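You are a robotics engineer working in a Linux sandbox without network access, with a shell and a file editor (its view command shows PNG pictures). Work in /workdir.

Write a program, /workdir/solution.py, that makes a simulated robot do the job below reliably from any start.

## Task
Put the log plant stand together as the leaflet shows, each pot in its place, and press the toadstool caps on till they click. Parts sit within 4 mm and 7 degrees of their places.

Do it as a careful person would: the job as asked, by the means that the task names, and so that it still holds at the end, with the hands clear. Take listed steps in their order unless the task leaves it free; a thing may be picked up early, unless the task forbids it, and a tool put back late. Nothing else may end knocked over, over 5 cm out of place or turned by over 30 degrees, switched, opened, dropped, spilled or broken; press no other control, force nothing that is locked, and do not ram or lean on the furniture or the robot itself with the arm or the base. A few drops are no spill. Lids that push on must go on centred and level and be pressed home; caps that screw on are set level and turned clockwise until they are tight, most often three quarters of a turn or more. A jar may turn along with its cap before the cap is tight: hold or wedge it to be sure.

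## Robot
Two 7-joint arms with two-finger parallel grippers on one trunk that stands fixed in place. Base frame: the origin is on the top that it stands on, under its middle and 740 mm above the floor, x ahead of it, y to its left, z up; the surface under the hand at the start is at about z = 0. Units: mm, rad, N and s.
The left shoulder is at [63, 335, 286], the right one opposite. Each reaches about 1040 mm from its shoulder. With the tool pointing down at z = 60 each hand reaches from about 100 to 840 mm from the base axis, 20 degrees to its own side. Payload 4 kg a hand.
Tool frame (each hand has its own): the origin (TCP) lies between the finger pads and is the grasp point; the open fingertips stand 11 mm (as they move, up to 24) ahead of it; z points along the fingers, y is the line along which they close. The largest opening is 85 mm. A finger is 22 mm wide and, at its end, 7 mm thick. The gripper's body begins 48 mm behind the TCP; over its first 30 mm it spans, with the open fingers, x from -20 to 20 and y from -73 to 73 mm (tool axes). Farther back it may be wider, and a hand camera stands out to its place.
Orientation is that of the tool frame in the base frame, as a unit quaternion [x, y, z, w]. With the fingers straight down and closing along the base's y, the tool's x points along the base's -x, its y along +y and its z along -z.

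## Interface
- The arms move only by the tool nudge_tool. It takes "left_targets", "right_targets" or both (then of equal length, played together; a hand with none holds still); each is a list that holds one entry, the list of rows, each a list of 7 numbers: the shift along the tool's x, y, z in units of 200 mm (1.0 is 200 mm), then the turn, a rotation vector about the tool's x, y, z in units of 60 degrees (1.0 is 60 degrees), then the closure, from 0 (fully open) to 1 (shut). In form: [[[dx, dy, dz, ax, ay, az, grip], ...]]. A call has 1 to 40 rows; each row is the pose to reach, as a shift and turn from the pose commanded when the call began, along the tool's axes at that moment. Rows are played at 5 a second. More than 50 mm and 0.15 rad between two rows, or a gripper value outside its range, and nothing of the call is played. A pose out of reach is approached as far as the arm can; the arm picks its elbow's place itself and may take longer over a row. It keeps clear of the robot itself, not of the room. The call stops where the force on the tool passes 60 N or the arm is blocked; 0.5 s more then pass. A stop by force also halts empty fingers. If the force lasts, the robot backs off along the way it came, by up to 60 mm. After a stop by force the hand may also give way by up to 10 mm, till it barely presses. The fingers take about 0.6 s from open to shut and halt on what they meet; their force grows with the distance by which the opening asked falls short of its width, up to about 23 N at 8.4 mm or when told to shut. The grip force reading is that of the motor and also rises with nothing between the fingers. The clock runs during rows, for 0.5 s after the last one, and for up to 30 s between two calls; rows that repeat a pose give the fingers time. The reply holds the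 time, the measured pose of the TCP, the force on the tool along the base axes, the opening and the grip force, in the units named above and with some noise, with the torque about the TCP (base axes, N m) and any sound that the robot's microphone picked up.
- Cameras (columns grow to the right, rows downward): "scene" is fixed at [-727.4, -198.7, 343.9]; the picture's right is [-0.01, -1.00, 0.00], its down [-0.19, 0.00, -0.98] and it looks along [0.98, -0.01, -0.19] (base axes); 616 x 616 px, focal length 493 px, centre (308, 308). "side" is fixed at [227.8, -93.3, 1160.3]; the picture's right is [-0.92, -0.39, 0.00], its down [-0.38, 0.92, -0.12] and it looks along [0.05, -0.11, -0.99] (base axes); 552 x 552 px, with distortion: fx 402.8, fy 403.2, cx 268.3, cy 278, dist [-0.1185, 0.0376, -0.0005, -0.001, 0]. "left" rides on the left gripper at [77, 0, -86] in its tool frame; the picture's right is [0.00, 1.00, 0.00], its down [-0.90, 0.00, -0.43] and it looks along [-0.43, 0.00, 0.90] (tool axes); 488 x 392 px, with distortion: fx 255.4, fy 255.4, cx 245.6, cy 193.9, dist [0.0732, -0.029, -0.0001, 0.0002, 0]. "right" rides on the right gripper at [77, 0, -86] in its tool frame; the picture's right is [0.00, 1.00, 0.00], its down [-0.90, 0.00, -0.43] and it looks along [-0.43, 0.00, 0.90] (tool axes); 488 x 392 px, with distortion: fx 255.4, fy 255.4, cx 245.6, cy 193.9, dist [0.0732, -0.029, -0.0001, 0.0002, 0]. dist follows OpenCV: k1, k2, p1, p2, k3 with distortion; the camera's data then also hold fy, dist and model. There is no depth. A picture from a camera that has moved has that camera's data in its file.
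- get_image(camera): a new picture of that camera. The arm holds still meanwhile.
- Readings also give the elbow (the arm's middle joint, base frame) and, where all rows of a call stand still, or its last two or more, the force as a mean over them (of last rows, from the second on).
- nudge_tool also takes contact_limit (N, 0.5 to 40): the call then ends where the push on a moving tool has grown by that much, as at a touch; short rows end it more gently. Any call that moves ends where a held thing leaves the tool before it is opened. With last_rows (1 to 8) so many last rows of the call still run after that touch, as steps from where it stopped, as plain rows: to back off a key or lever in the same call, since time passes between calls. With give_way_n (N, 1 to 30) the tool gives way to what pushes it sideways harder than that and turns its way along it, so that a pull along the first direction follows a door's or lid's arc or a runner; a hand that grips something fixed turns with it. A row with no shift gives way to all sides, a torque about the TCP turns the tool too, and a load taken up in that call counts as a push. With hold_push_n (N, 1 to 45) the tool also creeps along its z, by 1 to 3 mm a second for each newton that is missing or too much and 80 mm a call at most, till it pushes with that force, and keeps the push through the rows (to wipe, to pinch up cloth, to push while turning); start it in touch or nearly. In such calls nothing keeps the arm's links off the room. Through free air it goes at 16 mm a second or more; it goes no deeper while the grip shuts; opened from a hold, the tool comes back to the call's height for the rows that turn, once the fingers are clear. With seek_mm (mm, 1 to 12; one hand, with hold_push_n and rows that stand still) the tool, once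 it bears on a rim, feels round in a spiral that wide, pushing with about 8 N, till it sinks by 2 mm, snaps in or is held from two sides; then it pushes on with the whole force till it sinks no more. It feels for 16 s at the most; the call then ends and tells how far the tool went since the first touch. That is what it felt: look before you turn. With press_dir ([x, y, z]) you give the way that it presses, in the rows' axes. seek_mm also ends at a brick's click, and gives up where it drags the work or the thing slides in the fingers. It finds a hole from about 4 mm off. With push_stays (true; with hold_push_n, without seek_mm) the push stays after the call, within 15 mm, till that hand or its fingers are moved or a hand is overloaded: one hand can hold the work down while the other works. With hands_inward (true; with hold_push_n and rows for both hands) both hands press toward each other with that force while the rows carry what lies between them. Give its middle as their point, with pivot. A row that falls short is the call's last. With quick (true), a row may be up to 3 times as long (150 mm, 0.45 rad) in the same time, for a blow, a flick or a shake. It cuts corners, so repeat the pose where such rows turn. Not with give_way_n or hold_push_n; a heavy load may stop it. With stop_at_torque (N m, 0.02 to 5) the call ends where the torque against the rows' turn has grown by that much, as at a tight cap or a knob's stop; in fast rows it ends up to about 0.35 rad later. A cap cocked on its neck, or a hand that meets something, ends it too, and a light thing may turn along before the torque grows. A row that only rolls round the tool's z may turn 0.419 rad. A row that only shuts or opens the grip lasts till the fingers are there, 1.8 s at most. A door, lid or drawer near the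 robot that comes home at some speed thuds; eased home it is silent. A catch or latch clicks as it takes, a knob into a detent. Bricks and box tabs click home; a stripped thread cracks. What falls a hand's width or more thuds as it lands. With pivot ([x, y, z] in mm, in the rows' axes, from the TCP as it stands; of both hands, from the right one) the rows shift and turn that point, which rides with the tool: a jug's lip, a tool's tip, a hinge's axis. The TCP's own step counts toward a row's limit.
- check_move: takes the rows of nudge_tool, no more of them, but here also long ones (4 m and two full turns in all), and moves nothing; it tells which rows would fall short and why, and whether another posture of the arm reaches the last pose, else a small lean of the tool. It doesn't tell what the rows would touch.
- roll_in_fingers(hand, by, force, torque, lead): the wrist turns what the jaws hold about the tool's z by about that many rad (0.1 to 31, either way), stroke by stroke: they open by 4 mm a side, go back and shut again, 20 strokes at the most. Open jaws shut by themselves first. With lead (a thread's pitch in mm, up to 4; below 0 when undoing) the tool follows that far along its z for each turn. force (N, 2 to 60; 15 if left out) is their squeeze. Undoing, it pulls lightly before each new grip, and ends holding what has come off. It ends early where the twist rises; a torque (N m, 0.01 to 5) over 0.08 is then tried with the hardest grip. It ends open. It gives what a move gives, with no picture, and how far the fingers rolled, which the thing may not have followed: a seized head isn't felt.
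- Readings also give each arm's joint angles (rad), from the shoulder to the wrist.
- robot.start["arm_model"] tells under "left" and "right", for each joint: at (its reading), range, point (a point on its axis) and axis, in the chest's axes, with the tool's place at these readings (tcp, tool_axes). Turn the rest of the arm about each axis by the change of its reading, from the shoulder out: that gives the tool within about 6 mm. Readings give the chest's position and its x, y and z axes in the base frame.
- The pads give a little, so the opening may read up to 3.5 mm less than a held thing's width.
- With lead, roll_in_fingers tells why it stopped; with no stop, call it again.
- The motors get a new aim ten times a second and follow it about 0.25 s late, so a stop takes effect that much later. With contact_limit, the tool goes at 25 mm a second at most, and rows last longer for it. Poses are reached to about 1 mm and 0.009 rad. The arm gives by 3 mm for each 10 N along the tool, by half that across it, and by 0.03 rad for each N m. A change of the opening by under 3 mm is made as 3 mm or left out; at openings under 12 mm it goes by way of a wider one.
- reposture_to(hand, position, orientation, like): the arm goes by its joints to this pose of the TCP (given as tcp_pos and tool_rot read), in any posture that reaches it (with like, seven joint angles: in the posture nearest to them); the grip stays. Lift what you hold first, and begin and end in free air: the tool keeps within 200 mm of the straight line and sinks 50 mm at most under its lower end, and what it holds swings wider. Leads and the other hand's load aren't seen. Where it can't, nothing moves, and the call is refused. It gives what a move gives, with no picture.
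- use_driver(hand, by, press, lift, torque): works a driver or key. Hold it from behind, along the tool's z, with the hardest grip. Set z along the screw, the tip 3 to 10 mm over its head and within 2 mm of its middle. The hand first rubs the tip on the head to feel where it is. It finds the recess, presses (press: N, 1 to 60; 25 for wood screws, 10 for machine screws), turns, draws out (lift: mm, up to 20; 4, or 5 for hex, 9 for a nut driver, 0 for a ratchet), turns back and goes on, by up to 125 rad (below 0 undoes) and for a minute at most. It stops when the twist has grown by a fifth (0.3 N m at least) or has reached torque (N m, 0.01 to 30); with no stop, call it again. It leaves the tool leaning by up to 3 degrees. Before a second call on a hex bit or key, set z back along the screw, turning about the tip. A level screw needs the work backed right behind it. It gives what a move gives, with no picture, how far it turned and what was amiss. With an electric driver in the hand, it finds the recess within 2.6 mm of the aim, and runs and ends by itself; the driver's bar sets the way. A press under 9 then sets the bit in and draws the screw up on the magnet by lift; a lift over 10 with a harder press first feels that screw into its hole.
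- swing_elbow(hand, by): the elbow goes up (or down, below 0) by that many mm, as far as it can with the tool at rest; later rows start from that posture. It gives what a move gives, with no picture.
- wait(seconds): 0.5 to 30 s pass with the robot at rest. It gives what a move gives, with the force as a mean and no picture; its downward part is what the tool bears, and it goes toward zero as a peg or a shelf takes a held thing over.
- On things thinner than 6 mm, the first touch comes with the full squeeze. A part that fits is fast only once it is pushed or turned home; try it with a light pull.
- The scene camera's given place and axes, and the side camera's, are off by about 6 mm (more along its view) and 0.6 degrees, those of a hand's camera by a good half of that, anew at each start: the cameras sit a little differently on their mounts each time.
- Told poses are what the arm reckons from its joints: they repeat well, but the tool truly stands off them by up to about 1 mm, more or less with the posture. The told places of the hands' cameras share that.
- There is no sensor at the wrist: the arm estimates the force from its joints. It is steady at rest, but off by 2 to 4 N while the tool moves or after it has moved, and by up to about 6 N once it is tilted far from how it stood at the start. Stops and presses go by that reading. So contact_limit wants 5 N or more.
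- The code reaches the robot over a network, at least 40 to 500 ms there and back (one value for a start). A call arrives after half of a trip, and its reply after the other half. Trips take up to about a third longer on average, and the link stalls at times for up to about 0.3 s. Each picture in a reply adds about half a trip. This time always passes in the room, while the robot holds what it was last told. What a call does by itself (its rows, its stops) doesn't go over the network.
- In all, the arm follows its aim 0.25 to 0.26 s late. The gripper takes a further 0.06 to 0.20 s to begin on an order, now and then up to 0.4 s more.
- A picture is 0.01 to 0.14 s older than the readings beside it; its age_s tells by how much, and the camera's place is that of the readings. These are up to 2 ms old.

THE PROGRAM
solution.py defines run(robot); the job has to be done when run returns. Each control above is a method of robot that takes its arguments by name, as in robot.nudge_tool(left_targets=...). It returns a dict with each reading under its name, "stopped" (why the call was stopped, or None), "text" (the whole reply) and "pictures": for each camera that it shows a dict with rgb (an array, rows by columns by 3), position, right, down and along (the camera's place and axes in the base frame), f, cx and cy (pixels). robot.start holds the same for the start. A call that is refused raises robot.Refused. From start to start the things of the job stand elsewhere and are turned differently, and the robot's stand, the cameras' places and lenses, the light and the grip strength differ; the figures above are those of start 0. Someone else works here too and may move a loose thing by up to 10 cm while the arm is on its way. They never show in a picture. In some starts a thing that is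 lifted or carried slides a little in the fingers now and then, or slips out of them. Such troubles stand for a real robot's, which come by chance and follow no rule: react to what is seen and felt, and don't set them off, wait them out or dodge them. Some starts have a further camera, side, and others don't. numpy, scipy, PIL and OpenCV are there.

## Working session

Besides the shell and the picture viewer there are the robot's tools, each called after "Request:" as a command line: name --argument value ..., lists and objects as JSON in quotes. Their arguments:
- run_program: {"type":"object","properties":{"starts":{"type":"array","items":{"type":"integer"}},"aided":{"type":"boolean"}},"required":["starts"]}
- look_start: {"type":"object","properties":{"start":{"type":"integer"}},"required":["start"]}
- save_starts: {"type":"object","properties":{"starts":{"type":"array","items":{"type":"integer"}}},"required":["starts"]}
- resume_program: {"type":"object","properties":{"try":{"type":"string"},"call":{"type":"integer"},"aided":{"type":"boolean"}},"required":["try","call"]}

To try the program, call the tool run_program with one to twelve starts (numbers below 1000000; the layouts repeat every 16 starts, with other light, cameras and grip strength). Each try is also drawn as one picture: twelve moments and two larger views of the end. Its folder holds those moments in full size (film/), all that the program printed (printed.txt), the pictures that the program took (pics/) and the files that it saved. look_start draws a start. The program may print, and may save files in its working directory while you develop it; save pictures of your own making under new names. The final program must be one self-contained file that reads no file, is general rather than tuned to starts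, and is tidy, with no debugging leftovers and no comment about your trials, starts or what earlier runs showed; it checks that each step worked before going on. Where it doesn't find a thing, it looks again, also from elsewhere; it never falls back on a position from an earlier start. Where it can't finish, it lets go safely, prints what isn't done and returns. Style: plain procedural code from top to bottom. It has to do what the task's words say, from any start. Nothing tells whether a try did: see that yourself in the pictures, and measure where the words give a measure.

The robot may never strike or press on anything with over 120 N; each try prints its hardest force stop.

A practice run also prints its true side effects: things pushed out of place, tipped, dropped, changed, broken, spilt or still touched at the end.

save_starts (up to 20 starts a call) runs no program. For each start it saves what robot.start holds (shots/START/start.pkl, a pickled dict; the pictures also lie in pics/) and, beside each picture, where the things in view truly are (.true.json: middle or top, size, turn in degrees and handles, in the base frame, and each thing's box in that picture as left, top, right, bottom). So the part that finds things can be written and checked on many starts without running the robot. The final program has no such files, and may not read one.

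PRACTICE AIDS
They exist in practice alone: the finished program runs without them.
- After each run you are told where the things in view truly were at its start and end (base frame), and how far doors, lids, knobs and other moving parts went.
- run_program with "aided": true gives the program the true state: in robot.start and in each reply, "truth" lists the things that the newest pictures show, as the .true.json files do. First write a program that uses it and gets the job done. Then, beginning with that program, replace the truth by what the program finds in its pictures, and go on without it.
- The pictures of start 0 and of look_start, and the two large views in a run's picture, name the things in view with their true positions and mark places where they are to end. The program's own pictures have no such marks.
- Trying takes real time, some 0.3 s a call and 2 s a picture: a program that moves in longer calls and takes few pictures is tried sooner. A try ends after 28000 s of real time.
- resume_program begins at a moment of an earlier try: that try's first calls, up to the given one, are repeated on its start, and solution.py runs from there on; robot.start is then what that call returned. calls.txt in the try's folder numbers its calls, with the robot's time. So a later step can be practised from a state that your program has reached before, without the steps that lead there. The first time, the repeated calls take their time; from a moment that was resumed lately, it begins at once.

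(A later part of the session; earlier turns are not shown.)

```bash
cd /workdir; ls runs | tail -8; cat runs/027_start124/printed.txt | cut -c1-220 | head -200
```

```text
024_start129
025_start130
025_start131
025_start133
025_start134
025_start135
025_start137
027_start124
>> look_round pic 0
    1 repos l 599.8 [281.8, -148.0, 214.0] F [-0.2, -1.4, -0.8] gap 0.0 27.6 0.03   
    3 repos l 602.5 [291.9, -144.6, 213.7] F [0.9, -0.2, -1.4] gap 0.0 27.2 0.04   
    5 repos l 605.3 [291.7, -134.6, 213.5] F [0.0, -0.9, 0.9] gap 0.0 27.5 0.04   
    6 repos l 607.7 [290.8, -126.2, 213.6] F [0.5, 0.8, 0.0] gap 0.0 27.0 0.05   
    7 repos l 610.1 [290.0, -116.8, 213.5] F [0.6, 0.9, 0.4] gap 0.0 27.4 0.05   
    8 repos l 612.6 [289.4, -108.2, 214.0] F [0.2, 0.7, 1.9] gap 0.0 27.4 0.05   
>> look_round pic 3
    10 repos l 616.3 [-8.3, 30.2, 544.5] F [1.4, 0.5, 1.4] gap 0.0 27.5 0.04   
    11 repos l 618.8 [-199.1, 369.3, 568.4] F [-0.1, -0.9, 0.2] gap 0.0 27.6 0.06   
    12 repos l 621.5 [-139.3, 163.3, 379.8] F [-1.0, -0.6, -0.7] gap 0.0 27.3 0.02   
    13 repos r 623.2 [380.4, -210.2, 293.4] F [-1.5, -0.3, 1.7] gap 49.6 0.0 0.02   
    14 repos r 625.0 [271.7, -146.4, 214.2] F [-1.0, 1.8, 0.6] gap 49.6 0.0 0.05   
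    16 repos r 627.8 [278.2, -140.2, 214.1] F [-2.3, 0.1, 0.2] gap 49.6 0.0 0.05   
    17 repos r 630.2 [285.7, -134.8, 214.0] F [-0.6, 1.1, 0.2] gap 49.6 0.1 0.1   
    18 repos r 632.6 [294.0, -129.1, 214.0] F [-2.0, 1.9, 0.6] gap 49.6 0.0 0.08   
    19 repos r 635.0 [301.5, -124.5, 214.2] F [-2.4, 1.8, 0.9] gap 49.6 0.1 0.07   
    21 repos r 637.9 [294.1, -127.1, 214.7] F [-0.8, 2.1, 0.2] gap 49.6 0.2 0.02   
    22 repos r 640.3 [285.9, -129.8, 214.6] F [0.1, 1.3, 1.1] gap 49.6 0.0 0.04   
    23 repos r 642.7 [278.9, -133.1, 214.7] F [-1.4, 1.4, 0.5] gap 49.6 0.0 0.05   
    24 repos r 645.1 [270.7, -136.6, 214.2] F [1.1, 1.6, 0.7] gap 49.6 0.1 0.06   
    25 repos r 647.5 [263.4, -139.9, 214.1] F [1.8, 2.1, 0.9] gap 49.6 0.1 0.06   
  slab [ 278.94 -125.91   -2.46] err [-1.1  1.1  0. ] n [103 102 105  98  97  91] sh [0.96 0.96 0.96 0.91 0.98 0.89] cpu 0.2 
    strains [0.3 0.2 0.1 0.1 0.2 0.3] mounts [[-3.1, 1.3, -8.1, -1.1, -0.5, -1.1], [-0.6, 3.1, 9.6, -4.1, -0.6, 0.9]]
>> look_round pic 6
    27 repos r 650.9 [332.9, -306.9, 318.4] F [0.8, 3.1, -1.0] gap 49.6 0.0 0.04   
    28 repos r 653.1 [259.1, -497.3, 380.4] F [1.6, 2.7, 2.4] gap 49.6 0.1 0.06   
    29 repos l 655.8 [146.9, 99.5, 274.9] F [1.1, 0.6, -2.1] gap 0.0 27.0 0.02   
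    30 repos l 658.0 [135.9, 19.7, 231.5] F [2.0, -0.6, 1.3] gap 0.0 27.3 0.05   
    31 repos l 660.0 [269.2, -101.3, 188.7] F [-0.6, 0.2, -1.1] gap 0.0 26.6 0.03   
    33 repos l 662.7 [264.6, -112.2, 188.8] F [1.0, 1.0, 1.1] gap 0.0 27.3 0.05   
    34 repos l 665.1 [259.7, -124.2, 189.3] F [-0.2, 1.2, 0.7] gap 0.0 27.6 0.06   
    35 repos l 667.5 [254.1, -135.8, 188.5] F [0.2, 0.1, 0.3] gap 0.0 27.7 0.07   
    37 repos l 670.8 [264.7, -128.6, 189.2] F [-0.8, 0.1, -1.4] gap 0.0 27.4 0.05   
    38 repos l 673.5 [274.7, -121.0, 188.5] F [-0.6, 0.8, 1.3] gap 0.0 27.5 0.04   
    39 repos l 676.4 [284.9, -113.2, 188.6] F [-0.8, 0.1, 1.0] gap 0.0 27.8 0.03   
    40 repos l 679.2 [294.6, -104.9, 188.7] F [1.6, 0.7, -1.2] gap 0.0 27.6 0.02   
>> look_round pic 9
    42 repos l 681.9 [125.3, -43.1, 311.9] F [1.1, 0.4, -0.3] gap 0.0 27.5 0.02   
    43 repos l 684.1 [12.3, 89.1, 371.1] F [0.8, -0.7, 0.0] gap 0.0 27.5 0.01   
    44 repos l 685.3 [-70.9, 105.2, 379.9] F [0.8, 0.1, 0.4] gap 0.0 27.7 0.03   
    45 repos r 687.7 [341.1, -364.7, 341.2] F [0.1, 0.2, 1.2] gap 49.6 0.0 0.04   
    46 repos r 690.2 [343.7, -218.9, 270.0] F [-0.3, -0.7, 1.4] gap 49.6 0.0 0.02   
    47 repos r 692.6 [268.8, -100.9, 188.4] F [1.8, -0.2, 2.0] gap 49.6 0.0 0.05   
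    49 repos r 695.4 [258.1, -109.8, 189.3] F [0.6, 1.2, 0.7] gap 49.6 0.0 0.03   
    51 repos r 698.3 [263.0, -120.3, 189.4] F [-0.9, 2.6, -1.3] gap 49.6 0.0 0.06   
    52 repos r 700.8 [268.0, -130.2, 188.9] F [-0.2, 2.3, 2.3] gap 49.6 0.0 0.02   
    53 repos r 703.3 [271.6, -141.2, 189.0] F [-1.5, 3.5, 0.8] gap 49.6 0.1 0.07   
    54 repos r 705.9 [274.8, -152.1, 188.8] F [0.1, 3.1, 1.0] gap 49.6 0.1 0.12   
  slab [ 278.87 -125.83   -2.46] err [-1.1  1.2  0.1] n [103 101 104  96  97  91 109  77  96  89  81  87] sh [0.95 0.98 0.97 0.9  0.99 0.9  0.94 0.92 0.97 0.89 0.9  0.97] cpu 0.4 
    strains [0.2 0.3 0.2 0.3 0.3 0.1 0.8 0.3 0.5 0.4 0.7 0.4] mounts [[-2.9, 0.4, -8.3, -1.7, -0.6, -1.3], [-1.7, 3.5, 9.9, -3.8, 0.3, 1.5]]
>> take_stock pic 12
>> look_round pic 12
    56 repos r 709.2 [249.8, -132.9, 231.9] F [-0.5, 1.1, 1.0] gap 49.6 0.2 0.22   
    57 repos r 711.4 [230.8, -118.2, 280.4] F [-0.7, 1.8, 1.8] gap 49.6 0.1 0.04   
    59 repos r 714.4 [255.2, -115.4, 280.8] F [-1.0, -0.7, 3.7] gap 49.6 0.1 0.06   
    60 repos r 717.1 [285.2, -110.8, 280.5] F [-1.8, 1.7, 1.3] gap 49.6 0.0 0.04   
    61 repos r 719.8 [324.9, -108.1, 280.8] F [-0.7, 1.6, 1.3] gap 49.6 0.0 0.01   
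    63 repos r 722.1 [309.5, -87.5, 280.3] F [-0.2, 0.4, 0.9] gap 49.6 0.1 0.02   
  slab [ 278.94 -126.03   -2.45] err [-1.1  1.   0.6] n [102  74  97] sh [0.73 0.78 0.68] cpu 0.0
    fit 2 moved [ 0.1 -0.2  0. ] toadstool mid [329. -52.  55.] tilt 0 e1.01 c0.55 s3.0 err [-1.   1.2 -0.2] tilt 0
    fit 5 moved [ 0.2 -0.1  1.3] toadstool mid [329. -52.  56.] tilt 1 e1.07 c0.55 s3.0 err [-0.9  1.3  1.1] tilt 0
  is_seated True toadstool mid [329. -52.  55.] tilt 0 err [-1.   1.4 -0.2] tilt 0
    fit 2 moved [-0.3  0.3  0. ] toadstool mid [ 197. -137.   55.] tilt 0 e1.00 c0.40 s3.0 err [-1.1  0.4 -0.2] tilt 0
    fit 5 moved [0.7 0.5 0.5] toadstool mid [ 198. -136.   55.] tilt 4 e1.00 c0.39 s3.0 err [-0.1  0.6  0.3] tilt 0
  is_seated True toadstool mid [ 197. -137.   55.] tilt 0 err [-0.8  0.1 -0.2] tilt 0
    fit 2 moved [0.5 0.  0. ] short log mid [255. -89.  52.] tilt 0 e0.96 c0.67 s3.0 err [-1.   1.2 -0.5] tilt 0
    fit 5 moved [ 0.5  0.  -1.2] short log mid [255. -89.  50.] tilt 1 e0.98 c0.69 s3.0 err [-1.   1.2 -1.7] tilt 0
  is_seated True short log mid [255. -89.  52.] tilt 0 err [-1.5  1.1 -0.5] tilt 0
    fit 2 moved [-0.6 -0.5  0. ] medium log mid [ 261. -181.   69.] tilt 0 e1.15 c0.73 s3.0 err [0.  0.4 0. ] tilt 0
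    fit 5 moved [-0.8 -0.5  0.2] medium log mid [ 261. -181.   69.] tilt 0 e1.16 c0.73 s3.0 err [-0.2  0.4  0.2] tilt 0
  is_seated True medium log mid [ 262. -180.   69.] tilt 0 err [0.6 0.8 0. ] tilt 0
>> survey pic 15
  least_seen [ 593. -352.   15.] 0.85
    65 repos r 726.1 [590.2, -350.4, 293.6] F [-1.4, 0.5, 1.8] gap 49.6 0.0 0.03   
  least_seen [148. 221.  15.] 0.80
    67 repos l 728.1 [8.8, 109.6, 394.6] F [-1.1, -0.2, 0.9] gap 0.0 26.9 0.02   
    68 repos l 730.4 [70.7, 134.5, 334.6] F [-0.1, -1.0, 0.2] gap 0.0 27.4 0.01   
    69 repos l 732.6 [120.8, 180.9, 307.2] F [1.1, -0.1, 0.4] gap 0.0 27.9 0.03   
    70 repos l 734.8 [147.0, 223.3, 294.0] F [1.2, 0.4, -0.3] gap 0.0 27.1 0.01   
  least_seen [360. -33.  15.] 0.52
    72 repos r 737.7 [357.0, -34.1, 294.2] F [-0.8, 0.1, 0.1] gap 49.6 0.1 0.03   
  least_seen [ 169. -139.   15.] 0.46
    74 repos r 741.0 [167.3, -140.6, 293.7] F [0.0, 0.8, 0.6] gap 49.6 0.0 0.01   
  least_seen [126. 370.  15.] 0.38
    76 repos l 743.9 [204.1, 304.7, 320.7] F [0.5, 0.1, 1.6] gap 0.0 27.8 0.02   
  least_seen [ 742. -330.   15.] 0.37
    78 repos r 747.0 [272.4, -107.2, 311.0] F [-1.2, 1.0, 0.1] gap 49.6 0.0 0.04   
    79 repos r 749.7 [408.1, -127.9, 319.8] F [-0.4, 2.1, 1.2] gap 49.6 0.0 0.02   
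    80 repos r 752.5 [540.8, -213.5, 321.9] F [-0.9, 3.2, 1.2] gap 49.6 0.1 0.01   
    81 repos r 755.2 [643.3, -351.1, 320.3] F [0.4, 2.4, 0.9] gap 49.6 0.1 0.02   
  least_seen [ 423. -606.   15.] 0.34
    83 repos r 757.6 [425.7, -607.8, 294.5] F [-1.7, 2.5, 2.6] gap 49.6 0.0 0.01   
  least_seen [ 296. -479.   15.] 0.26
    85 repos r 760.8 [298.6, -479.2, 293.8] F [0.3, 1.4, 0.0] gap 49.6 0.0 0.11   
  least_seen [275. -76.  15.] 0.24
    87 repos l 763.0 [294.9, 140.5, 318.9] F [0.1, -0.3, -0.9] gap 0.0 27.1 0.02   
    88 repos l 765.0 [273.7, -73.8, 293.5] F [-0.1, 0.5, -0.2] gap 0.0 27.3 0.03   
  least_seen [254. 200.  15.] 0.22
    90 repos l 767.9 [251.8, 201.8, 294.4] F [-0.2, -0.3, 0.3] gap 0.0 26.9 0.01   
  least_seen [ -1. 370.  15.] 0.21
    92 repos l 770.3 [59.7, 168.5, 320.2] F [0.0, 0.1, -0.7] gap 0.0 27.3 0.01   
    93 repos l 772.2 [-63.5, 291.0, 320.5] F [-0.6, -0.7, 0.0] gap 0.0 27.1 0.01   
  least_seen [  20. -203.   15.] 0.18
    95 repos r 775.1 [218.7, -243.6, 325.8] F [0.1, 1.3, 0.9] gap 49.6 0.0 0.01   
    96 repos r 777.5 [18.8, -200.9, 293.7] F [-0.4, 0.8, 0.8] gap 49.6 0.0 0.01   
  least_seen [ 529. -246.   15.] 0.15
    98 repos r 780.4 [254.3, -140.0, 371.8] F [-0.9, 1.7, 0.8] gap 49.6 0.1 0.03   
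    99 repos r 782.6 [529.1, -243.3, 293.3] F [-2.4, 1.7, 1.3] gap 49.6 0.0 0.02   
  least_seen [ 254. -182.   15.] 0.15
    101 repos r 784.8 [390.6, -180.3, 309.4] F [0.9, 0.2, 0.1] gap 49.6 0.1 0.06   
    102 repos r 786.5 [251.9, -180.0, 294.7] F [-0.5, 3.4, -0.2] gap 49.6 0.0 0.04   
  least_seen [-65.   9.  15.] 0.13
    104 repos l 789.5 [-62.3, 226.6, 314.9] F [-0.5, 0.0, -0.4] gap 0.0 27.3 0.01   
    105 repos l 792.0 [-76.2, 162.4, 315.4] F [-0.4, 0.7, -1.0] gap 0.0 27.2 0.01   
    106 repos l 794.6 [-103.5, 102.7, 320.5] F [0.0, -1.0, -0.5] gap 0.0 27.6 0.02   
  least_seen [63.  9. 15.] 0.11
  candidates 18 cpu 1.3 
      saucer mid [ 319. -362.   11.] tilt 0 e1.27 c0.84 s3.0 err [-0.2  0.3 -0. ] tilt 0 
      saucer mid [ 638. -303.   11.] tilt 0 e1.14 c0.89 s3.0 err [ 0.1  1.8 -0. ] tilt 0 
      saucer mid [ 530. -496.   11.] tilt 0 e1.14 c0.87 s3.0 err [ 0.7  0.7 -0. ] tilt 0 
      orange pot mid [ 553. -267.   25.] tilt 0 e1.02 c0.41 s2.9 err [ 0.4  0.9 -0. ] tilt 0 
      blue pot mid [ 435. -287.   25.] tilt 0 e0.84 c0.36 s2.8 err [-0.1  1.  -0. ] tilt 0 
      white pot mid [ 569. -172.   25.] tilt 0 e0.79 c0.26 s2.7 err [-0.   1.9 -0. ] tilt 0 
      saucer mid [ 652. -302.   11.] tilt 0 e0.36 c0.42 s3.0 err [14.1  3.1 -0. ] tilt 0
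  candidates fallen 18 cpu 4.5 
      tall log mid [ 261. -141.   44.] tilt 93 e0.75 c0.57 s2.6 err [-0.6  0.9  0.3] tilt 91 
      tall log mid [ 271. -139.   44.] tilt 87 e0.60 c0.60 s2.9 err [8.9 3.3 0.3] tilt 91 
      tall log mid [ 298. -135.   44.] tilt 89 e0.30 c0.40 s3.0 err [36.3  7.1  0.2] tilt 91 
      tall log mid [ 334. -122.   87.] tilt 6 e0.25 c0.41 s3.0 err [72.1 19.8 42.5] tilt 91 
      tall log mid [ 287. -159.   44.] tilt 90 e0.18 c0.39 s1.7 err [ 25.1 -16.8   0.4] tilt 91
  FOUND cpu 7.8 missing ['tall log'] visited [] hunches [[261.0, -141.0, 44.0], [271.0, -139.0, 44.0], [298.0, -135.0, 44.0]]
>> look_round pic 30
    108 repos r 805.1 [276.5, -160.1, 210.2] F [-2.6, 2.2, -0.7] gap 49.6 0.1 0.02   
    110 repos r 807.4 [284.2, -150.1, 209.8] F [-0.6, -0.3, 0.4] gap 49.6 0.0 0.0   
    112 repos r 810.1 [268.6, -143.9, 205.1] F [-0.8, 1.5, 2.0] gap 49.6 0.1 0.04   
    113 repos r 812.2 [260.4, -134.5, 204.6] F [-0.8, 1.1, 1.4] gap 49.6 0.0 0.04   
    114 repos r 814.4 [257.6, -116.5, 209.6] F [-0.2, 0.8, 1.5] gap 49.6 0.1 0.03   
  candidates fallen 21 cpu 5.0 
      tall log mid [ 271. -139.   44.] tilt 88 e0.66 c0.54 s2.5 err [8.9 2.9 0.3] tilt 91 
      tall log mid [ 255. -142.   44.] tilt 91 e0.54 c0.58 s2.4 err [-6.5 -0.   0.4] tilt 91 
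      tall log mid [ 284. -165.   45.] tilt 91 e0.28 c0.39 s1.7 err [ 21.9 -22.8   0.8] tilt 91 
      tall log mid [ 297. -135.   45.] tilt 90 e0.29 c0.30 s2.9 err [34.7  7.1  1. ] tilt 91 
      tall log mid [ 260. -158.   45.] tilt 91 e0.20 c0.36 s1.9 err [ -1.9 -16.1   0.8] tilt 91
    best moved [-8.6 -1.5 -0.2] tall log mid [ 262. -141.   44.] tilt 92 e0.86 c0.58 s2.3 err [0.3 1.5 0. ] tilt 91
  FOUND cpu 6.2 missing [] visited [[ 261. -141.   44.]] hunches [] 
      tall log mid [ 262. -141.   44.] tilt 92 e0.86 c0.58 s2.3 err [0.3 1.5 0. ] tilt 91
>> fetch 8 ('tall log', 'tall', 27) pic 33
  plan_grips 0 cpu 0.0
  way 0 None cpu 0.0
  way 0 None cpu 0.0
  way 0 None cpu 0.0
  plan_grips 4723 cpu 1.2
    116 nudge l 823.7 [-103.5, 102.5, 320.4] F [0.0, -1.2, -0.6] gap 49.6 0.0    
    117 repos r 826.3 [342.8, -298.4, 329.0] F [0.5, 1.5, 0.9] gap 49.6 0.2 0.1   
    118 repos r 828.4 [258.5, -496.8, 379.7] F [-0.1, 3.6, 1.4] gap 49.6 0.1 0.01   
    119 repos l 831.0 [31.1, 160.5, 370.4] F [0.7, -0.3, -1.1] gap 49.6 0.0 0.06   
    120 repos l 833.3 [104.0, 17.4, 326.1] F [-1.3, -0.8, -0.6] gap 49.6 0.0 0.05   
    121 repos l 836.0 [160.0, -93.1, 262.9] F [0.0, 0.0, 0.5] gap 49.6 0.1 0.05   
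    122 repos l 838.7 [261.7, -180.1, 186.0] F [-1.4, 0.4, 0.6] gap 49.6 0.1 0.02   
  way 4723 ('left', 'tilt', 0, 'cost', 0.9, 'lift', 90) cpu 0.5
    best moved [-0.3 -1.   0. ] medium log mid [ 261. -181.   69.] tilt 0 e1.19 c0.92 s1.0 err [ 0.3 -0.1  0. ] tilt 0
    124 nudge l 840.2 [261.5, -181.3, 146.8] F [-0.4, -0.8, -0.3] gap 49.6 0.0    
    126 nudge l 843.5 [261.1, -181.3, 95.4] F [1.0, -0.8, -0.4] gap 49.6 0.1  {'contact_limit': 10}  
    128 nudge l 845.5 [261.0, -181.3, 95.5] F [1.0, -0.7, -0.4] gap 33.6 35.5    
    fit 2 moved [ 0.5 -0.3  0. ] medium log mid [ 261. -181.   69.] tilt 0 e0.77 c0.43 s1.0 err [-0.6 -0.3  0. ] tilt 0
    130 nudge l 847.4 [260.9, -181.3, 186.3] F [0.4, 1.1, -1.1] gap 33.6 35.9    
>> set_down pic 37
    fit 1 moved [0.  0.  0.9] medium log mid [ 261. -181.  161.] tilt 0 e0.69 c0.51 s1.0 err [ 0.3 -0.3  1.7] tilt 0
    fit 3 moved [-0.3  0.9 -0.1] medium log mid [ 261. -180.  160.] tilt 1 e0.74 c0.52 s1.0 err [0.  0.6 0.7] tilt 0
    132 repos l 850.7 [239.1, -144.3, 191.1] F [0.7, -0.4, -0.6] gap 33.6 35.4 0.01   
    133 repos l 852.9 [218.9, -106.6, 196.5] F [0.0, -1.1, -3.3] gap 33.6 36.1 0.03   
    134 repos l 854.9 [9.7, -112.4, 159.9] F [0.0, -1.4, -0.4] gap 33.6 35.1 0.01   
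    135 repos l 856.1 [6.6, -160.5, 157.3] F [-0.4, 1.1, -1.1] gap 33.6 35.8 0.03   
  way 697 ('left', 'tilt', 0, 'cost', 2.5, 'lift', 90) cpu 0.3
    136 nudge l 857.2 [6.3, -160.7, 91.8] F [-1.1, 0.1, -0.8] gap 33.6 35.1    
    137 nudge l 860.2 [6.1, -160.3, 68.6] F [0.8, -0.4, 0.4] gap 33.6 35.9  {'contact_limit': 7}  STOP stopped in row 10 (left hand): contact
    138 nudge l 861.3 [6.1, -160.3, 68.4] F [0.7, -0.5, 0.2] gap 49.6 0.2    
    139 nudge l 862.6 [6.9, -160.0, 157.8] F [0.5, 0.9, -3.2] gap 49.6 0.2    
    best moved [0.2 1.  0. ] medium log mid [   6. -160.   42.] tilt 0 e1.55 c0.88 s1.0 err [0.1 1.4 0. ] tilt 0
>> fetch 7 ('medium log', 'medium', 27) pic 39
  plan_grips 0 cpu 0.0
  way 0 None cpu 0.0
    141 nudge l 864.7 [6.5, -160.2, 157.3] F [0.2, 0.6, -2.8] gap 0.0 29.0    
    142 repos l 867.5 [93.1, 99.2, 217.4] F [0.9, -1.2, 1.5] gap 0.0 29.2 0.01   
    143 repos l 869.9 [124.1, 0.3, 190.2] F [-0.1, -0.9, 1.4] gap 0.0 28.6 0.05   
    144 repos l 872.3 [158.9, -94.3, 165.8] F [0.6, -0.3, 1.9] gap 0.0 28.6 0.05   
    145 repos l 874.8 [199.0, -182.4, 144.8] F [-1.3, -0.9, 1.1] gap 0.0 28.9 0.04   
  way 58 ('left', 'tilt', 15, 'cost', 7.4, 'lift', 90) cpu 0.4
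    146 nudge l 875.9 [198.7, -182.4, 99.3] F [0.7, 0.6, -0.5] gap 0.0 29.0    
    147 nudge l 878.4 [199.2, -182.0, 54.2] F [0.8, 0.2, -0.8] gap 0.0 28.7  {'contact_limit': 10}  
    148 nudge l 881.3 [217.8, -170.6, 55.1] F [-1.8, 0.1, 0.8] gap 0.0 28.5  {'contact_limit': 8}  STOP stopped in row 11 (left hand): contact
    149 nudge l 882.2 [199.9, -183.5, 54.6] F [0.7, -0.2, -0.9] gap 0.0 28.8    
    150 nudge l 883.5 [199.1, -182.8, 144.3] F [0.1, 0.5, 1.2] gap 0.0 28.6    
>> take_stock pic 39
>> look_round pic 39
    151 repos l 885.9 [210.1, -167.1, 191.0] F [0.2, 0.1, 0.3] gap 0.0 29.0 0.01   
    152 repos l 888.1 [221.1, -148.6, 235.7] F [-1.1, 0.6, -0.4] gap 0.0 28.9 0.0   
    153 repos l 890.3 [230.2, -130.2, 280.2] F [-1.2, 0.2, 0.2] gap 0.0 28.7 0.01   
    155 repos l 893.5 [416.9, 200.1, 380.5] F [-0.2, 0.1, -0.5] gap 0.0 29.2 0.05   
```

```bash
cd /workdir; grep -nE '^>> (fetch|set_down|seat|take_stock|press|make_room)|Setback|Not done|way [0-9]+ \(|thud' runs/027_start124/printed.txt | cut -c1-200 | head -120; tail -5 runs/027_start124/printed.txt | cut -c1-250
```

```text
52:>> take_stock pic 12
148:>> fetch 8 ('tall log', 'tall', 27) pic 33
161:  way 4723 ('left', 'tilt', 0, 'cost', 0.9, 'lift', 90) cpu 0.5
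168:>> set_down pic 37
175:  way 697 ('left', 'tilt', 0, 'cost', 2.5, 'lift', 90) cpu 0.3
181:>> fetch 7 ('medium log', 'medium', 27) pic 39
189:  way 58 ('left', 'tilt', 15, 'cost', 7.4, 'lift', 90) cpu 0.4
195:>> take_stock pic 39
318:>> fetch 7 ('medium log', 'medium', 27) pic 65
331:  way 158 ('left', 'tilt', 45, 'cost', 11.6, 'lift', 90) cpu 0.3
337:Setback: the fingers missed the tall log
341:>> take_stock pic 68
476:>> fetch 7 ('medium log', 'medium', 27) pic 93
484:  way 88 ('left', 'tilt', 45, 'cost', 11.8, 'lift', 90) cpu 0.5
490:Setback: the fingers missed the tall log
494:>> take_stock pic 96
624:>> fetch 7 ('medium log', 'medium', 27) pic 122
629:  way 32 ('left', 'tilt', -15, 'cost', 17.7, 'lift', 90) cpu 0.0
636:>> set_down pic 126
644:  way 996 ('left', 'tilt', 75, 'cost', 0.9, 'lift', 90) cpu 0.3
650:>> fetch 7 ('medium log', 'medium', 27) pic 128
656:  way 203 ('left', 'tilt', 0, 'cost', 3.9, 'lift', 90) cpu 0.4
663:>> seat 7 left pic 132
665:    492 repos l 1544.2 [139.4, -43.4, 172.4] F [2.9, -1.3, -1.1] gap 0.0 27.7 0.02  ['heard: thud'] STOP stopped (left hand): the held thing left the tool
666:Setback: the part left the left hand
669:>> take_stock pic 132
778:>> fetch 7 ('medium log', 'medium', 27) pic 158
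782:  way 799 ('right', 'tilt', -30, 'cost', 8.2, 'lift', 90) cpu 0.0
789:>> set_down pic 162
798:  way 1466 ('right', 'tilt', 62, 'cost', 0.8, 'lift', 90) cpu 0.3
804:>> fetch 7 ('medium log', 'medium', 27) pic 164
811:  way 401 ('right', 'tilt', -15, 'cost', 4.4, 'lift', 90) cpu 0.2
817:    604 nudge r 1747.2 [766.3, -245.4, 160.7] F [-0.5, 1.2, 1.3] gap 0.0 28.2   ['heard: thud'] STOP stopped in row 3 (right hand): the held thing left the tool
818:Setback: stopped in row 3 (right hand): the held thing left the tool; the commanded pose is now the measured one
821:>> take_stock pic 168
943:>> fetch 7 ('medium log', 'medium', 27) pic 191
948:  way 401 ('right', 'tilt', 15, 'cost', 4.7, 'lift', 90) cpu 0.0
955:>> seat 7 right pic 195
959:  way 250 ('right', 'tilt', 15, 'cost', 1.7, 'lift', 90) cpu 0.0
978:>> fetch 8 ('tall log', 'tall', 27) pic 199
982:  way 333 ('right', 'tilt', 0, 'cost', 2.5, 'lift', 90) cpu 0.0
989:>> seat 8 right pic 203
992:  way 507 ('right', 'tilt', 0, 'cost', 0.6, 'lift', 90) cpu 0.0
1011:>> take_stock pic 207
1122:Not done: saucer (short peg), saucer (medium peg), saucer (tall peg), blue pot (short peg), white pot (medium peg), orange pot (tall peg)
```

```bash
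cd /workdir; cat src/p6_job.py
```

```text
# ---------------------------------------------------------------- handling the parts

def go_over(job, ways, gap=None):
    """Takes an arm to the top of the best of these ways that it can get to, and gives that way; else None."""
    ways = sorted(ways, key=total_cost)
    for _ in range(5):
        if not ways:
            break
        way = ways[0]
        if gap is not None and abs(way.arm.gap - gap) > 3:
            slide(job, way.arm, closure=closure_for(gap))
        if travel(job, way.arm, way.top, [way.bottom]):
            way.arm.clear_z = way.position[2] + way.lift
            return way
        ways = [other for other in ways if other.arm is not way.arm or joint_distance(other.top, way.top) > 0.8]
    return None


def sight(job, arm, part, from_above=True):
    """Makes sure that a loose part is near the hand, and brings its pose up to date; tells whether it is as thought.

    Only a view from above tells how the part rests. If the part is hidden, the fingers have to tell."""
    views = [look(job, arm.hand)]
    fit = refit(job, part, views, resting_freedom(part, 4))
    if not fit.seen:
        return True
    fit = best_pose(job, part, views) if from_above else fit
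    if not is_there(fit) or fit.kind != part.kind:
        raise Setback("the %s is not where it was" % part.kind)
    as_thought = fit.axis @ part.axis > 0.94 and np.linalg.norm(middle_of(fit) - middle_of(part)) < 8
    part.foot, part.axis = fit.foot, fit.axis
    return as_thought


def fit_held(job, arm, view, freedom):
    return fit_part(job, held_part(arm), [view], [np.ones_like(view.free)], freedom)


def take(job, way):
    """Goes down on a part, looking at it on the way, grips it, measures it in the fingers and lifts it."""
    arm, part = way.arm, way.part
    over_part = min(hull_of(part)[:, 2].max() + 36 - way.position[2], way.lift)
    for height, pace in ((over_part, {}), (0, GENTLY), (0, GENTLY)):
        if not sight(job, arm, part, from_above=not pace):
            return rise(job, arm)
        target = grip_positions(part, way.tool) + height * UP
        if np.linalg.norm(target - arm.aim) > 1.5:
            move(job, arm, target, way.tool, **pace)
    slide(job, arm, closure=1)
    if abs(arm.gap - SHAPES[part.kind]["width"]) > 5:
        slide(job, arm, closure=closure_for(open_gap(part.kind)))
        raise Setback("the fingers missed the %s" % part.kind)
    forget(job, part)
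    arm.held = in_hand(part, arm.position, arm.rot)
    arm.held.foot[1] = 0
    fit = fit_held(job, arm, look(job, arm.hand), resting_freedom(part, 2))
    if fit.edges > 0.25:
        arm.held = in_hand(fit, arm.position, arm.rot)
    rise(job, arm)


def push_clear(job, parts):
    """Pushes one of these parts, which the fingers don't get round, out into the open; tells whether it could."""
    for thorough in (False, True):
        way = go_over(job, [way for part in parts for way in ways_to_push(job, part, thorough)], 0)
        if way is not None:
            break
    else:
        return False
    job.stale = True
    move(job, way.arm, way.position + 45 * UP, way.tool)
    move(job, way.arm, way.position, **GENTLY)
    slide(job, way.arm, way.position + way.stroke, step=3, contact_limit=8)
    move(job, way.arm, way.position)
    rise(job, way.arm)
    return True


def pick_up(job, parts, errand=None):
    """Takes one of these parts for a step, or else to be set down elsewhere; tells whether a hand got at one."""
    ways = plan_grips(job, parts, None if errand is None else seat_of(job, errand))
    way = go_over(job, ways, max(open_gap(part.kind) for part in parts))
    if way is not None:
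        way.arm.errand = errand
        take(job, way)
    return way is not None


def make_room(job, parts):
    """Takes away a part that hems in one of these, off the stand if need be; tells whether it could."""
    return any(pick_up(job, [other]) for part in parts for other in in_the_way(job, part))


def get_out(job, parts):
    """Takes one of these parts to put it elsewhere, or else does something toward that; tells whether it could."""
    if not parts or pick_up(job, parts):
        return bool(parts)
    job.tangles += 1
    return any(remedy(job, parts) for remedy in ((push_clear, make_room) if job.tangles % 3 else (make_room, push_clear)))


def fetch(job, step):
    """Takes a part for this step. First, though, what is in the way, has fallen or is badly placed is put elsewhere."""
    loose = [part for part in job.parts if part.step is None]
    if get_out(job, [part for part in loose if to_slab(job, middle_of(part) * [1, 1, 0]) < 0]):
        return
    if get_out(job, [part for part in loose if part.kind != STEPS[step][0] and gets_hemmed_in(job, part)]):
        return
    wanted = [part for part in loose if part.kind == STEPS[step][0]]
    standing = [part for part in wanted if part.axis[2] > 0.99]
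    if not (standing and pick_up(job, standing, step) or get_out(job, wanted)):
        raise Setback("no hand gets at the %s" % STEPS[step][0])


def check_hold(job, arm, view):
    """Measures how the held part has slid in the fingers; tells whether it is still held as it was taken."""
    if has_lost(arm):
        raise Setback("the %s left the hand" % arm.held.kind)
    slid = fit_held(job, arm, view, [[0, 0, 8, 0, 0, 0]])
    pad = np.array([[*(5 * arm.rot[:, 0]), 0, 0, 0], [*(6 * arm.rot[:, 2]), 0, 0, 0], [0, 0, 0, *(0.15 * arm.rot[:, 1])]])
    turned = fit_held(job, arm, view, pad)
    best = turned if turned.merit > slid.merit + 0.3 else slid
    if best.edges > 0.25:
        arm.held = in_hand(best, arm.position, arm.rot)
    return best is slid


def release(job, arm):
    slide(job, arm, closure=closure_for(open_gap(arm.held.kind)))
    if arm.gap < SHAPES[arm.held.kind]["width"] + 8:
        take_readings(job, job.robot.wait(seconds=1))
    arm.held = None
    rise(job, arm)


def is_down(job, arm, step):
    """Whether the held part has come down on its seat."""
    check_hold(job, arm, look(job, arm.hand))
    return held_part(arm).foot[2] < seat_of(job, step)[2] + 3.5


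def seat(job, arm):
    """Carries the held part over its seat, feels it down onto it, lets go and sees that it sits."""
    step, kind = arm.errand, arm.held.kind
    way = None
    if step in open_steps(job) and abs(arm.gap - SHAPES[kind]["width"]) < 5:
        way = go_over(job, ways_to_set(job, arm, arm.held, seat_of(job, step)[None]))
    if way is None:
        arm.errand = None
        return
    for height, doubt in ((SHAPES[kind]["socket"] + 14, 2), (None, 1)):
        view = look(job, arm.hand)
        if not check_hold(job, arm, view) or track_slab(job, [view], doubt) > 8:
            return rise(job, arm)
        target = set_positions(arm.held, seat_of(job, step), way.tool)
        move(job, arm, np.append(target[:2], arm.aim[2]) if height is None else target + height * UP, way.tool)
    clicks = job.clicks
    slide(job, arm, target - 5 * UP, step=4, contact_limit=6)
    slide(job, arm, np.append(arm.aim[:2], target[2] - 5), step=2, contact_limit=10 if kind == "cap" else 14)
    if not is_down(job, arm, step) and job.clicks == clicks:
        slide(job, arm, dwell=10, hold_push_n=10, seek_mm=4, press_dir=(-UP @ arm.aim_rot).tolist())
        if not is_down(job, arm, step) and job.clicks == clicks:
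            arm.errand = None
            raise Setback("the %s did not go onto its seat" % kind)
    part = make_part(kind, seat_of(job, step), UP, step)
    job.parts.append(part)
    release(job, arm)
    if kind == "cap" and job.clicks > clicks:
        part = note_click(job, part)
    view = look(job, arm.hand)
    track_slab(job, [view], 2)
    if not is_seated(job, part, [view]):
        raise Setback("the %s doesn't seem to sit on its seat" % kind)
    job.unease = 0


def set_down(job, arm):
    """Stands the held part on a free place of the table; if it can't be turned far enough, it topples upright."""
    check_hold(job, arm, look(job, arm.hand))
    for righted in (1, 1, 0.9, 0.75, 0.4, 0):
        way = go_over(job, ways_to_set(job, arm, arm.held, free_places(job), righted=righted))
        if way is not None:
            break
    else:
        raise Setback("there is no place to set the %s down" % arm.held.kind)
    move(job, arm, way.position + 25 * UP, way.tool)
    slide(job, arm, way.position - 3 * UP, step=3, contact_limit=7)
    if has_lost(arm):
        raise Setback("the %s left the hand" % arm.held.kind)
    part = make_part(arm.held.kind, middle_of(held_part(arm)) * [1, 1, 0])
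    job.parts.append(part)
    release(job, arm)
    sight(job, arm, part)


def press(job, cap):
    """Presses a cap with shut fingertips, a little harder each time, till it clicks."""
    way = go_over(job, ways_to_press(job, cap), 0)
    if way is None:
        raise Setback("no hand gets at the cap")
    arm, offset = way.arm, way.position - cap.foot
    move(job, arm, way.position + 25 * UP, way.tool)
    view = look(job, arm.hand)
    if track_slab(job, [view], 1) > 8:
        return rise(job, arm)
    if not is_seated(job, cap, [view]):
        raise Setback("the cap is not on its stalk")
    move(job, arm, cap.foot + offset + 8 * UP, way.tool)
    clicks, at_rest = job.clicks, arm.force[2]
    slide(job, arm, cap.foot + offset - 3 * UP, step=2, contact_limit=10)
    for _ in range(7):
        if job.clicks > clicks or arm.force[2] - at_rest > 36 or arm.position[2] < (cap.foot + offset)[2] - 7:
            break
        slide(job, arm, arm.aim - 2.5 * UP)
    if job.clicks > clicks:
        note_click(job, cap)
    else:
        cap.presses += 1
        job.stale = cap.presses == 1
    rise(job, arm)


# ---------------------------------------------------------------- the job

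def next_step(job):
    """The first of the leaflet's steps that is left and can be done, or None."""
    loose = [part.kind for part in job.parts if part.step is None]
    steps = [step for step in open_steps(job) if STEPS[step][0] in loose]
    steps += [cap.step for cap in job.parts if cap.kind == "cap" and cap.step is not None and cap.presses < 3]
    return min((step for step in steps if job.tries[step] < MOST_TRIES), default=None)


def advance(job):
    """Does the next thing that is to be done; False when nothing is left."""
    holder = next((arm for arm in job.arms.values() if arm.held is not None), None)
    step = next_step(job)
    in_doubt = (step is None and not job.checked) or (missing_kinds(job) and job.vain_searches < 3)
    if not job.ready:
        get_bearings(job)
        job.ready, job.stale, job.unease = True, False, 0
    elif job.stale or (holder is None and in_doubt):
        take_stock(job)
        job.checked = holder is None
    elif holder is not None and holder.errand is None:
        set_down(job, holder)
    elif holder is not None:
        job.tries[holder.errand] += 1
        seat(job, holder)
    elif step is not None:
        job.tries[step] += 1
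        job.checked = False
        cap = next((part for part in job.parts if part.step == step), None)
        fetch(job, step) if cap is None else press(job, cap)
    else:
        return False
    return True


def recover(job):
    """After a setback: lets things come to rest and takes the hands up and clear."""
    job.stale, job.unease = True, job.unease + 1
    take_readings(job, job.robot.wait(seconds=2))
    for arm in job.arms.values():
        if has_lost(arm):
            arm.held = None
        if arm.clear_z > arm.position[2] + 4:
            slide(job, arm, np.append(arm.aim[:2], arm.clear_z))


def let_go(job, arm):
    """Lowers what a hand still holds till it rests, opens, and goes back up."""
    arm.clear_z = arm.aim[2]
    for _ in range(3):
        if slide(job, arm, np.append(arm.aim[:2], max(arm.aim[2] - 190, 10)), step=5, contact_limit=7)["stopped"]:
            break
    slide(job, arm, closure=closure_for(open_gap(arm.held.kind)))
    slide(job, arm, np.append(arm.aim[:2], arm.clear_z))


def run(robot):
    job = SimpleNamespace(
        robot=robot, arms={hand: make_arm(robot.start, hand) for hand in HANDS}, random=np.random.default_rng(0),
        models={kind: make_model(shape["profile"]) for kind, shape in SHAPES.items()},
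        leaflet=None, wall=None, wall_doubt=0.07, floor=130, slab=None, parts=[],
        steps=[step for step, (kind, _, _) in enumerate(STEPS) if kind != "toadstool"],
        ready=False, stale=False, checked=False, unease=0, vain_searches=0, tangles=0, clicks=0, tries=[0] * len(STEPS))
    take_readings(job, robot.start)
    for arm in job.arms.values():
        arm.aim, arm.aim_rot = arm.position, arm.rot
    for _ in range(200):
        try:
            if job.unease > 15 or not advance(job):
                break
        except Setback as setback:
            print("Setback:", setback)
            recover(job)
    for arm in job.arms.values():
        if arm.held is not None:
            let_go(job, arm)
    done = [part.step for part in job.parts if part.kind != "cap"]
    undone = ["%s (%s peg)" % STEPS[step][:2] for step in job.steps if step not in done]
    print("Not done: " + ", ".join(undone) if undone else "The plant stand is put together.")
```

```bash
cd /workdir; cat dev/seed124.py; sed -n 1011,1122p runs/027_start124/printed.txt | grep -vE 'repos|least_seen' | cut -c1-200
```

```text
# ---------------- resume of 024_start124 after the fall of the tall log
_make_arm=make_arm
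def make_arm(start,hand):
    a=_make_arm(pickle.load(open('/workdir/shots/124/start.pkl','rb')),hand); a.closure=closure_for(start[hand+'_finger_gap']); return a
_advance3=advance; Z=SimpleNamespace(done=False)
def advance(job):
    G.job=job
    if not Z.done:
        Z.done=True
        job.leaflet=np.array([487,108,np.radians(-45)]); job.wall=np.append(on_table(job.leaflet,(0,120))[:2],job.leaflet[2]); job.wall_doubt=0.01
        job.slab=np.array([280,-127,np.radians(-141)]); job.steps=list(range(4,15))
        job.parts=[make_part(STEPS[s][0],seat_of(job,s),UP,s) for s in (4,5,6,7)]
        views=[]; calibrate(job,views,300); calibrate(job,views,230)
        job.ready=job.stale=True; job.unease=1
    if 8 in steps_done(job) and {4,5,6,7}<=set(steps_done(job)):
        take_stock(job); return False
    return _advance3(job)
>> take_stock pic 207
>> look_round pic 207
  slab [ 279.21 -125.82   -2.46] err [-0.8  1.2  0. ] n [ 80  92 100] sh [0.61 0.8  0.87] cpu 0.0
    fit 2 moved [-0.3  0.4  0. ] toadstool mid [330. -52.  55.] tilt 0 e1.02 c0.51 s2.3 err [-0.3  1.4 -0.2] tilt 0
    fit 5 moved [-1.5  0.7  2. ] toadstool mid [329. -51.  57.] tilt 4 e1.05 c0.52 s2.4 err [-1.5  1.7  1.8] tilt 0
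  is_seated True toadstool mid [330. -52.  55.] tilt 0 err [ 0.   1.1 -0.2] tilt 0
    fit 2 moved [-0.2 -0.3  0. ] toadstool mid [ 197. -136.   55.] tilt 0 e1.08 c0.42 s3.0 err [-0.9  0.9 -0.2] tilt 0
    fit 5 moved [ 0.5 -0.2  0.6] toadstool mid [ 198. -136.   56.] tilt 3 e1.11 c0.42 s3.0 err [-0.2  1.   0.4] tilt 0
  is_seated True toadstool mid [ 197. -136.   55.] tilt 0 err [-0.7  1.2 -0.2] tilt 0
    fit 2 moved [0.6 0.  0. ] short log mid [256. -88.  52.] tilt 0 e0.95 c0.64 s3.0 err [-0.2  1.6 -0.5] tilt 0
    fit 5 moved [ 0.7  0.1 -0.8] short log mid [256. -88.  51.] tilt 1 e0.96 c0.65 s3.0 err [-0.1  1.7 -1.3] tilt 0
  is_seated True short log mid [255. -88.  52.] tilt 0 err [-0.8  1.6 -0.5] tilt 0
    fit 2 moved [-0.  0.  0.] medium log mid [ 261. -180.   69.] tilt 0 e1.21 c0.69 s3.0 err [0.2 0.3 0. ] tilt 0
    fit 5 moved [-0.   0.  -0.1] medium log mid [ 261. -180.   69.] tilt 0 e1.22 c0.69 s3.0 err [ 0.2  0.3 -0.1] tilt 0
  is_seated True medium log mid [ 261. -180.   69.] tilt 0 err [0.3 0.3 0. ] tilt 0
    fit 2 moved [ 0.  -0.9  0. ] tall log mid [ 338. -128.   86.] tilt 0 e1.40 c0.73 s3.0 err [-0.5  1.2 -0.5] tilt 0
    fit 5 moved [ 0.  -1.  -0.9] tall log mid [ 339. -128.   86.] tilt 0 e1.40 c0.74 s3.0 err [-0.5  1.1 -1.4] tilt 0
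  is_seated True tall log mid [ 338. -127.   86.] tilt 0 err [-0.5  2.2 -0.5] tilt 0
>> survey pic 210
  candidates 23 cpu 1.0 
      saucer mid [ 529. -496.   11.] tilt 0 e1.15 c0.88 s3.0 err [ 0.2  0.8 -0. ] tilt 0 
      saucer mid [ 318. -361.   11.] tilt 0 e1.14 c0.87 s3.0 err [-1.   1.1 -0. ] tilt 0 
      saucer mid [ 638. -303.   11.] tilt 0 e1.09 c0.88 s3.0 err [-0.1  1.6 -0. ] tilt 0 
      orange pot mid [ 553. -267.   25.] tilt 0 e1.15 c0.39 s2.9 err [ 0.4  1.5 -0. ] tilt 0 
      blue pot mid [ 435. -286.   25.] tilt 0 e1.06 c0.38 s3.0 err [-0.3  1.7 -0. ] tilt 0 
      white pot mid [ 569. -172.   25.] tilt 0 e0.95 c0.26 s3.0 err [ 0.   1.9 -0. ] tilt 0 
      saucer mid [ 536. -504.   11.] tilt 0 e0.44 c0.54 s3.0 err [ 7.  -7.3 -0. ] tilt 0 
      saucer mid [-115.  231.   11.] tilt 0 e0.55 c0.05 s3.0 err [-434.2  592.9   -0. ] tilt 0
  FOUND cpu 2.8 missing [] visited [] hunches []
Not done: saucer (short peg), saucer (medium peg), saucer (tall peg), blue pot (short peg), white pot (medium peg), orange pot (tall peg)
```

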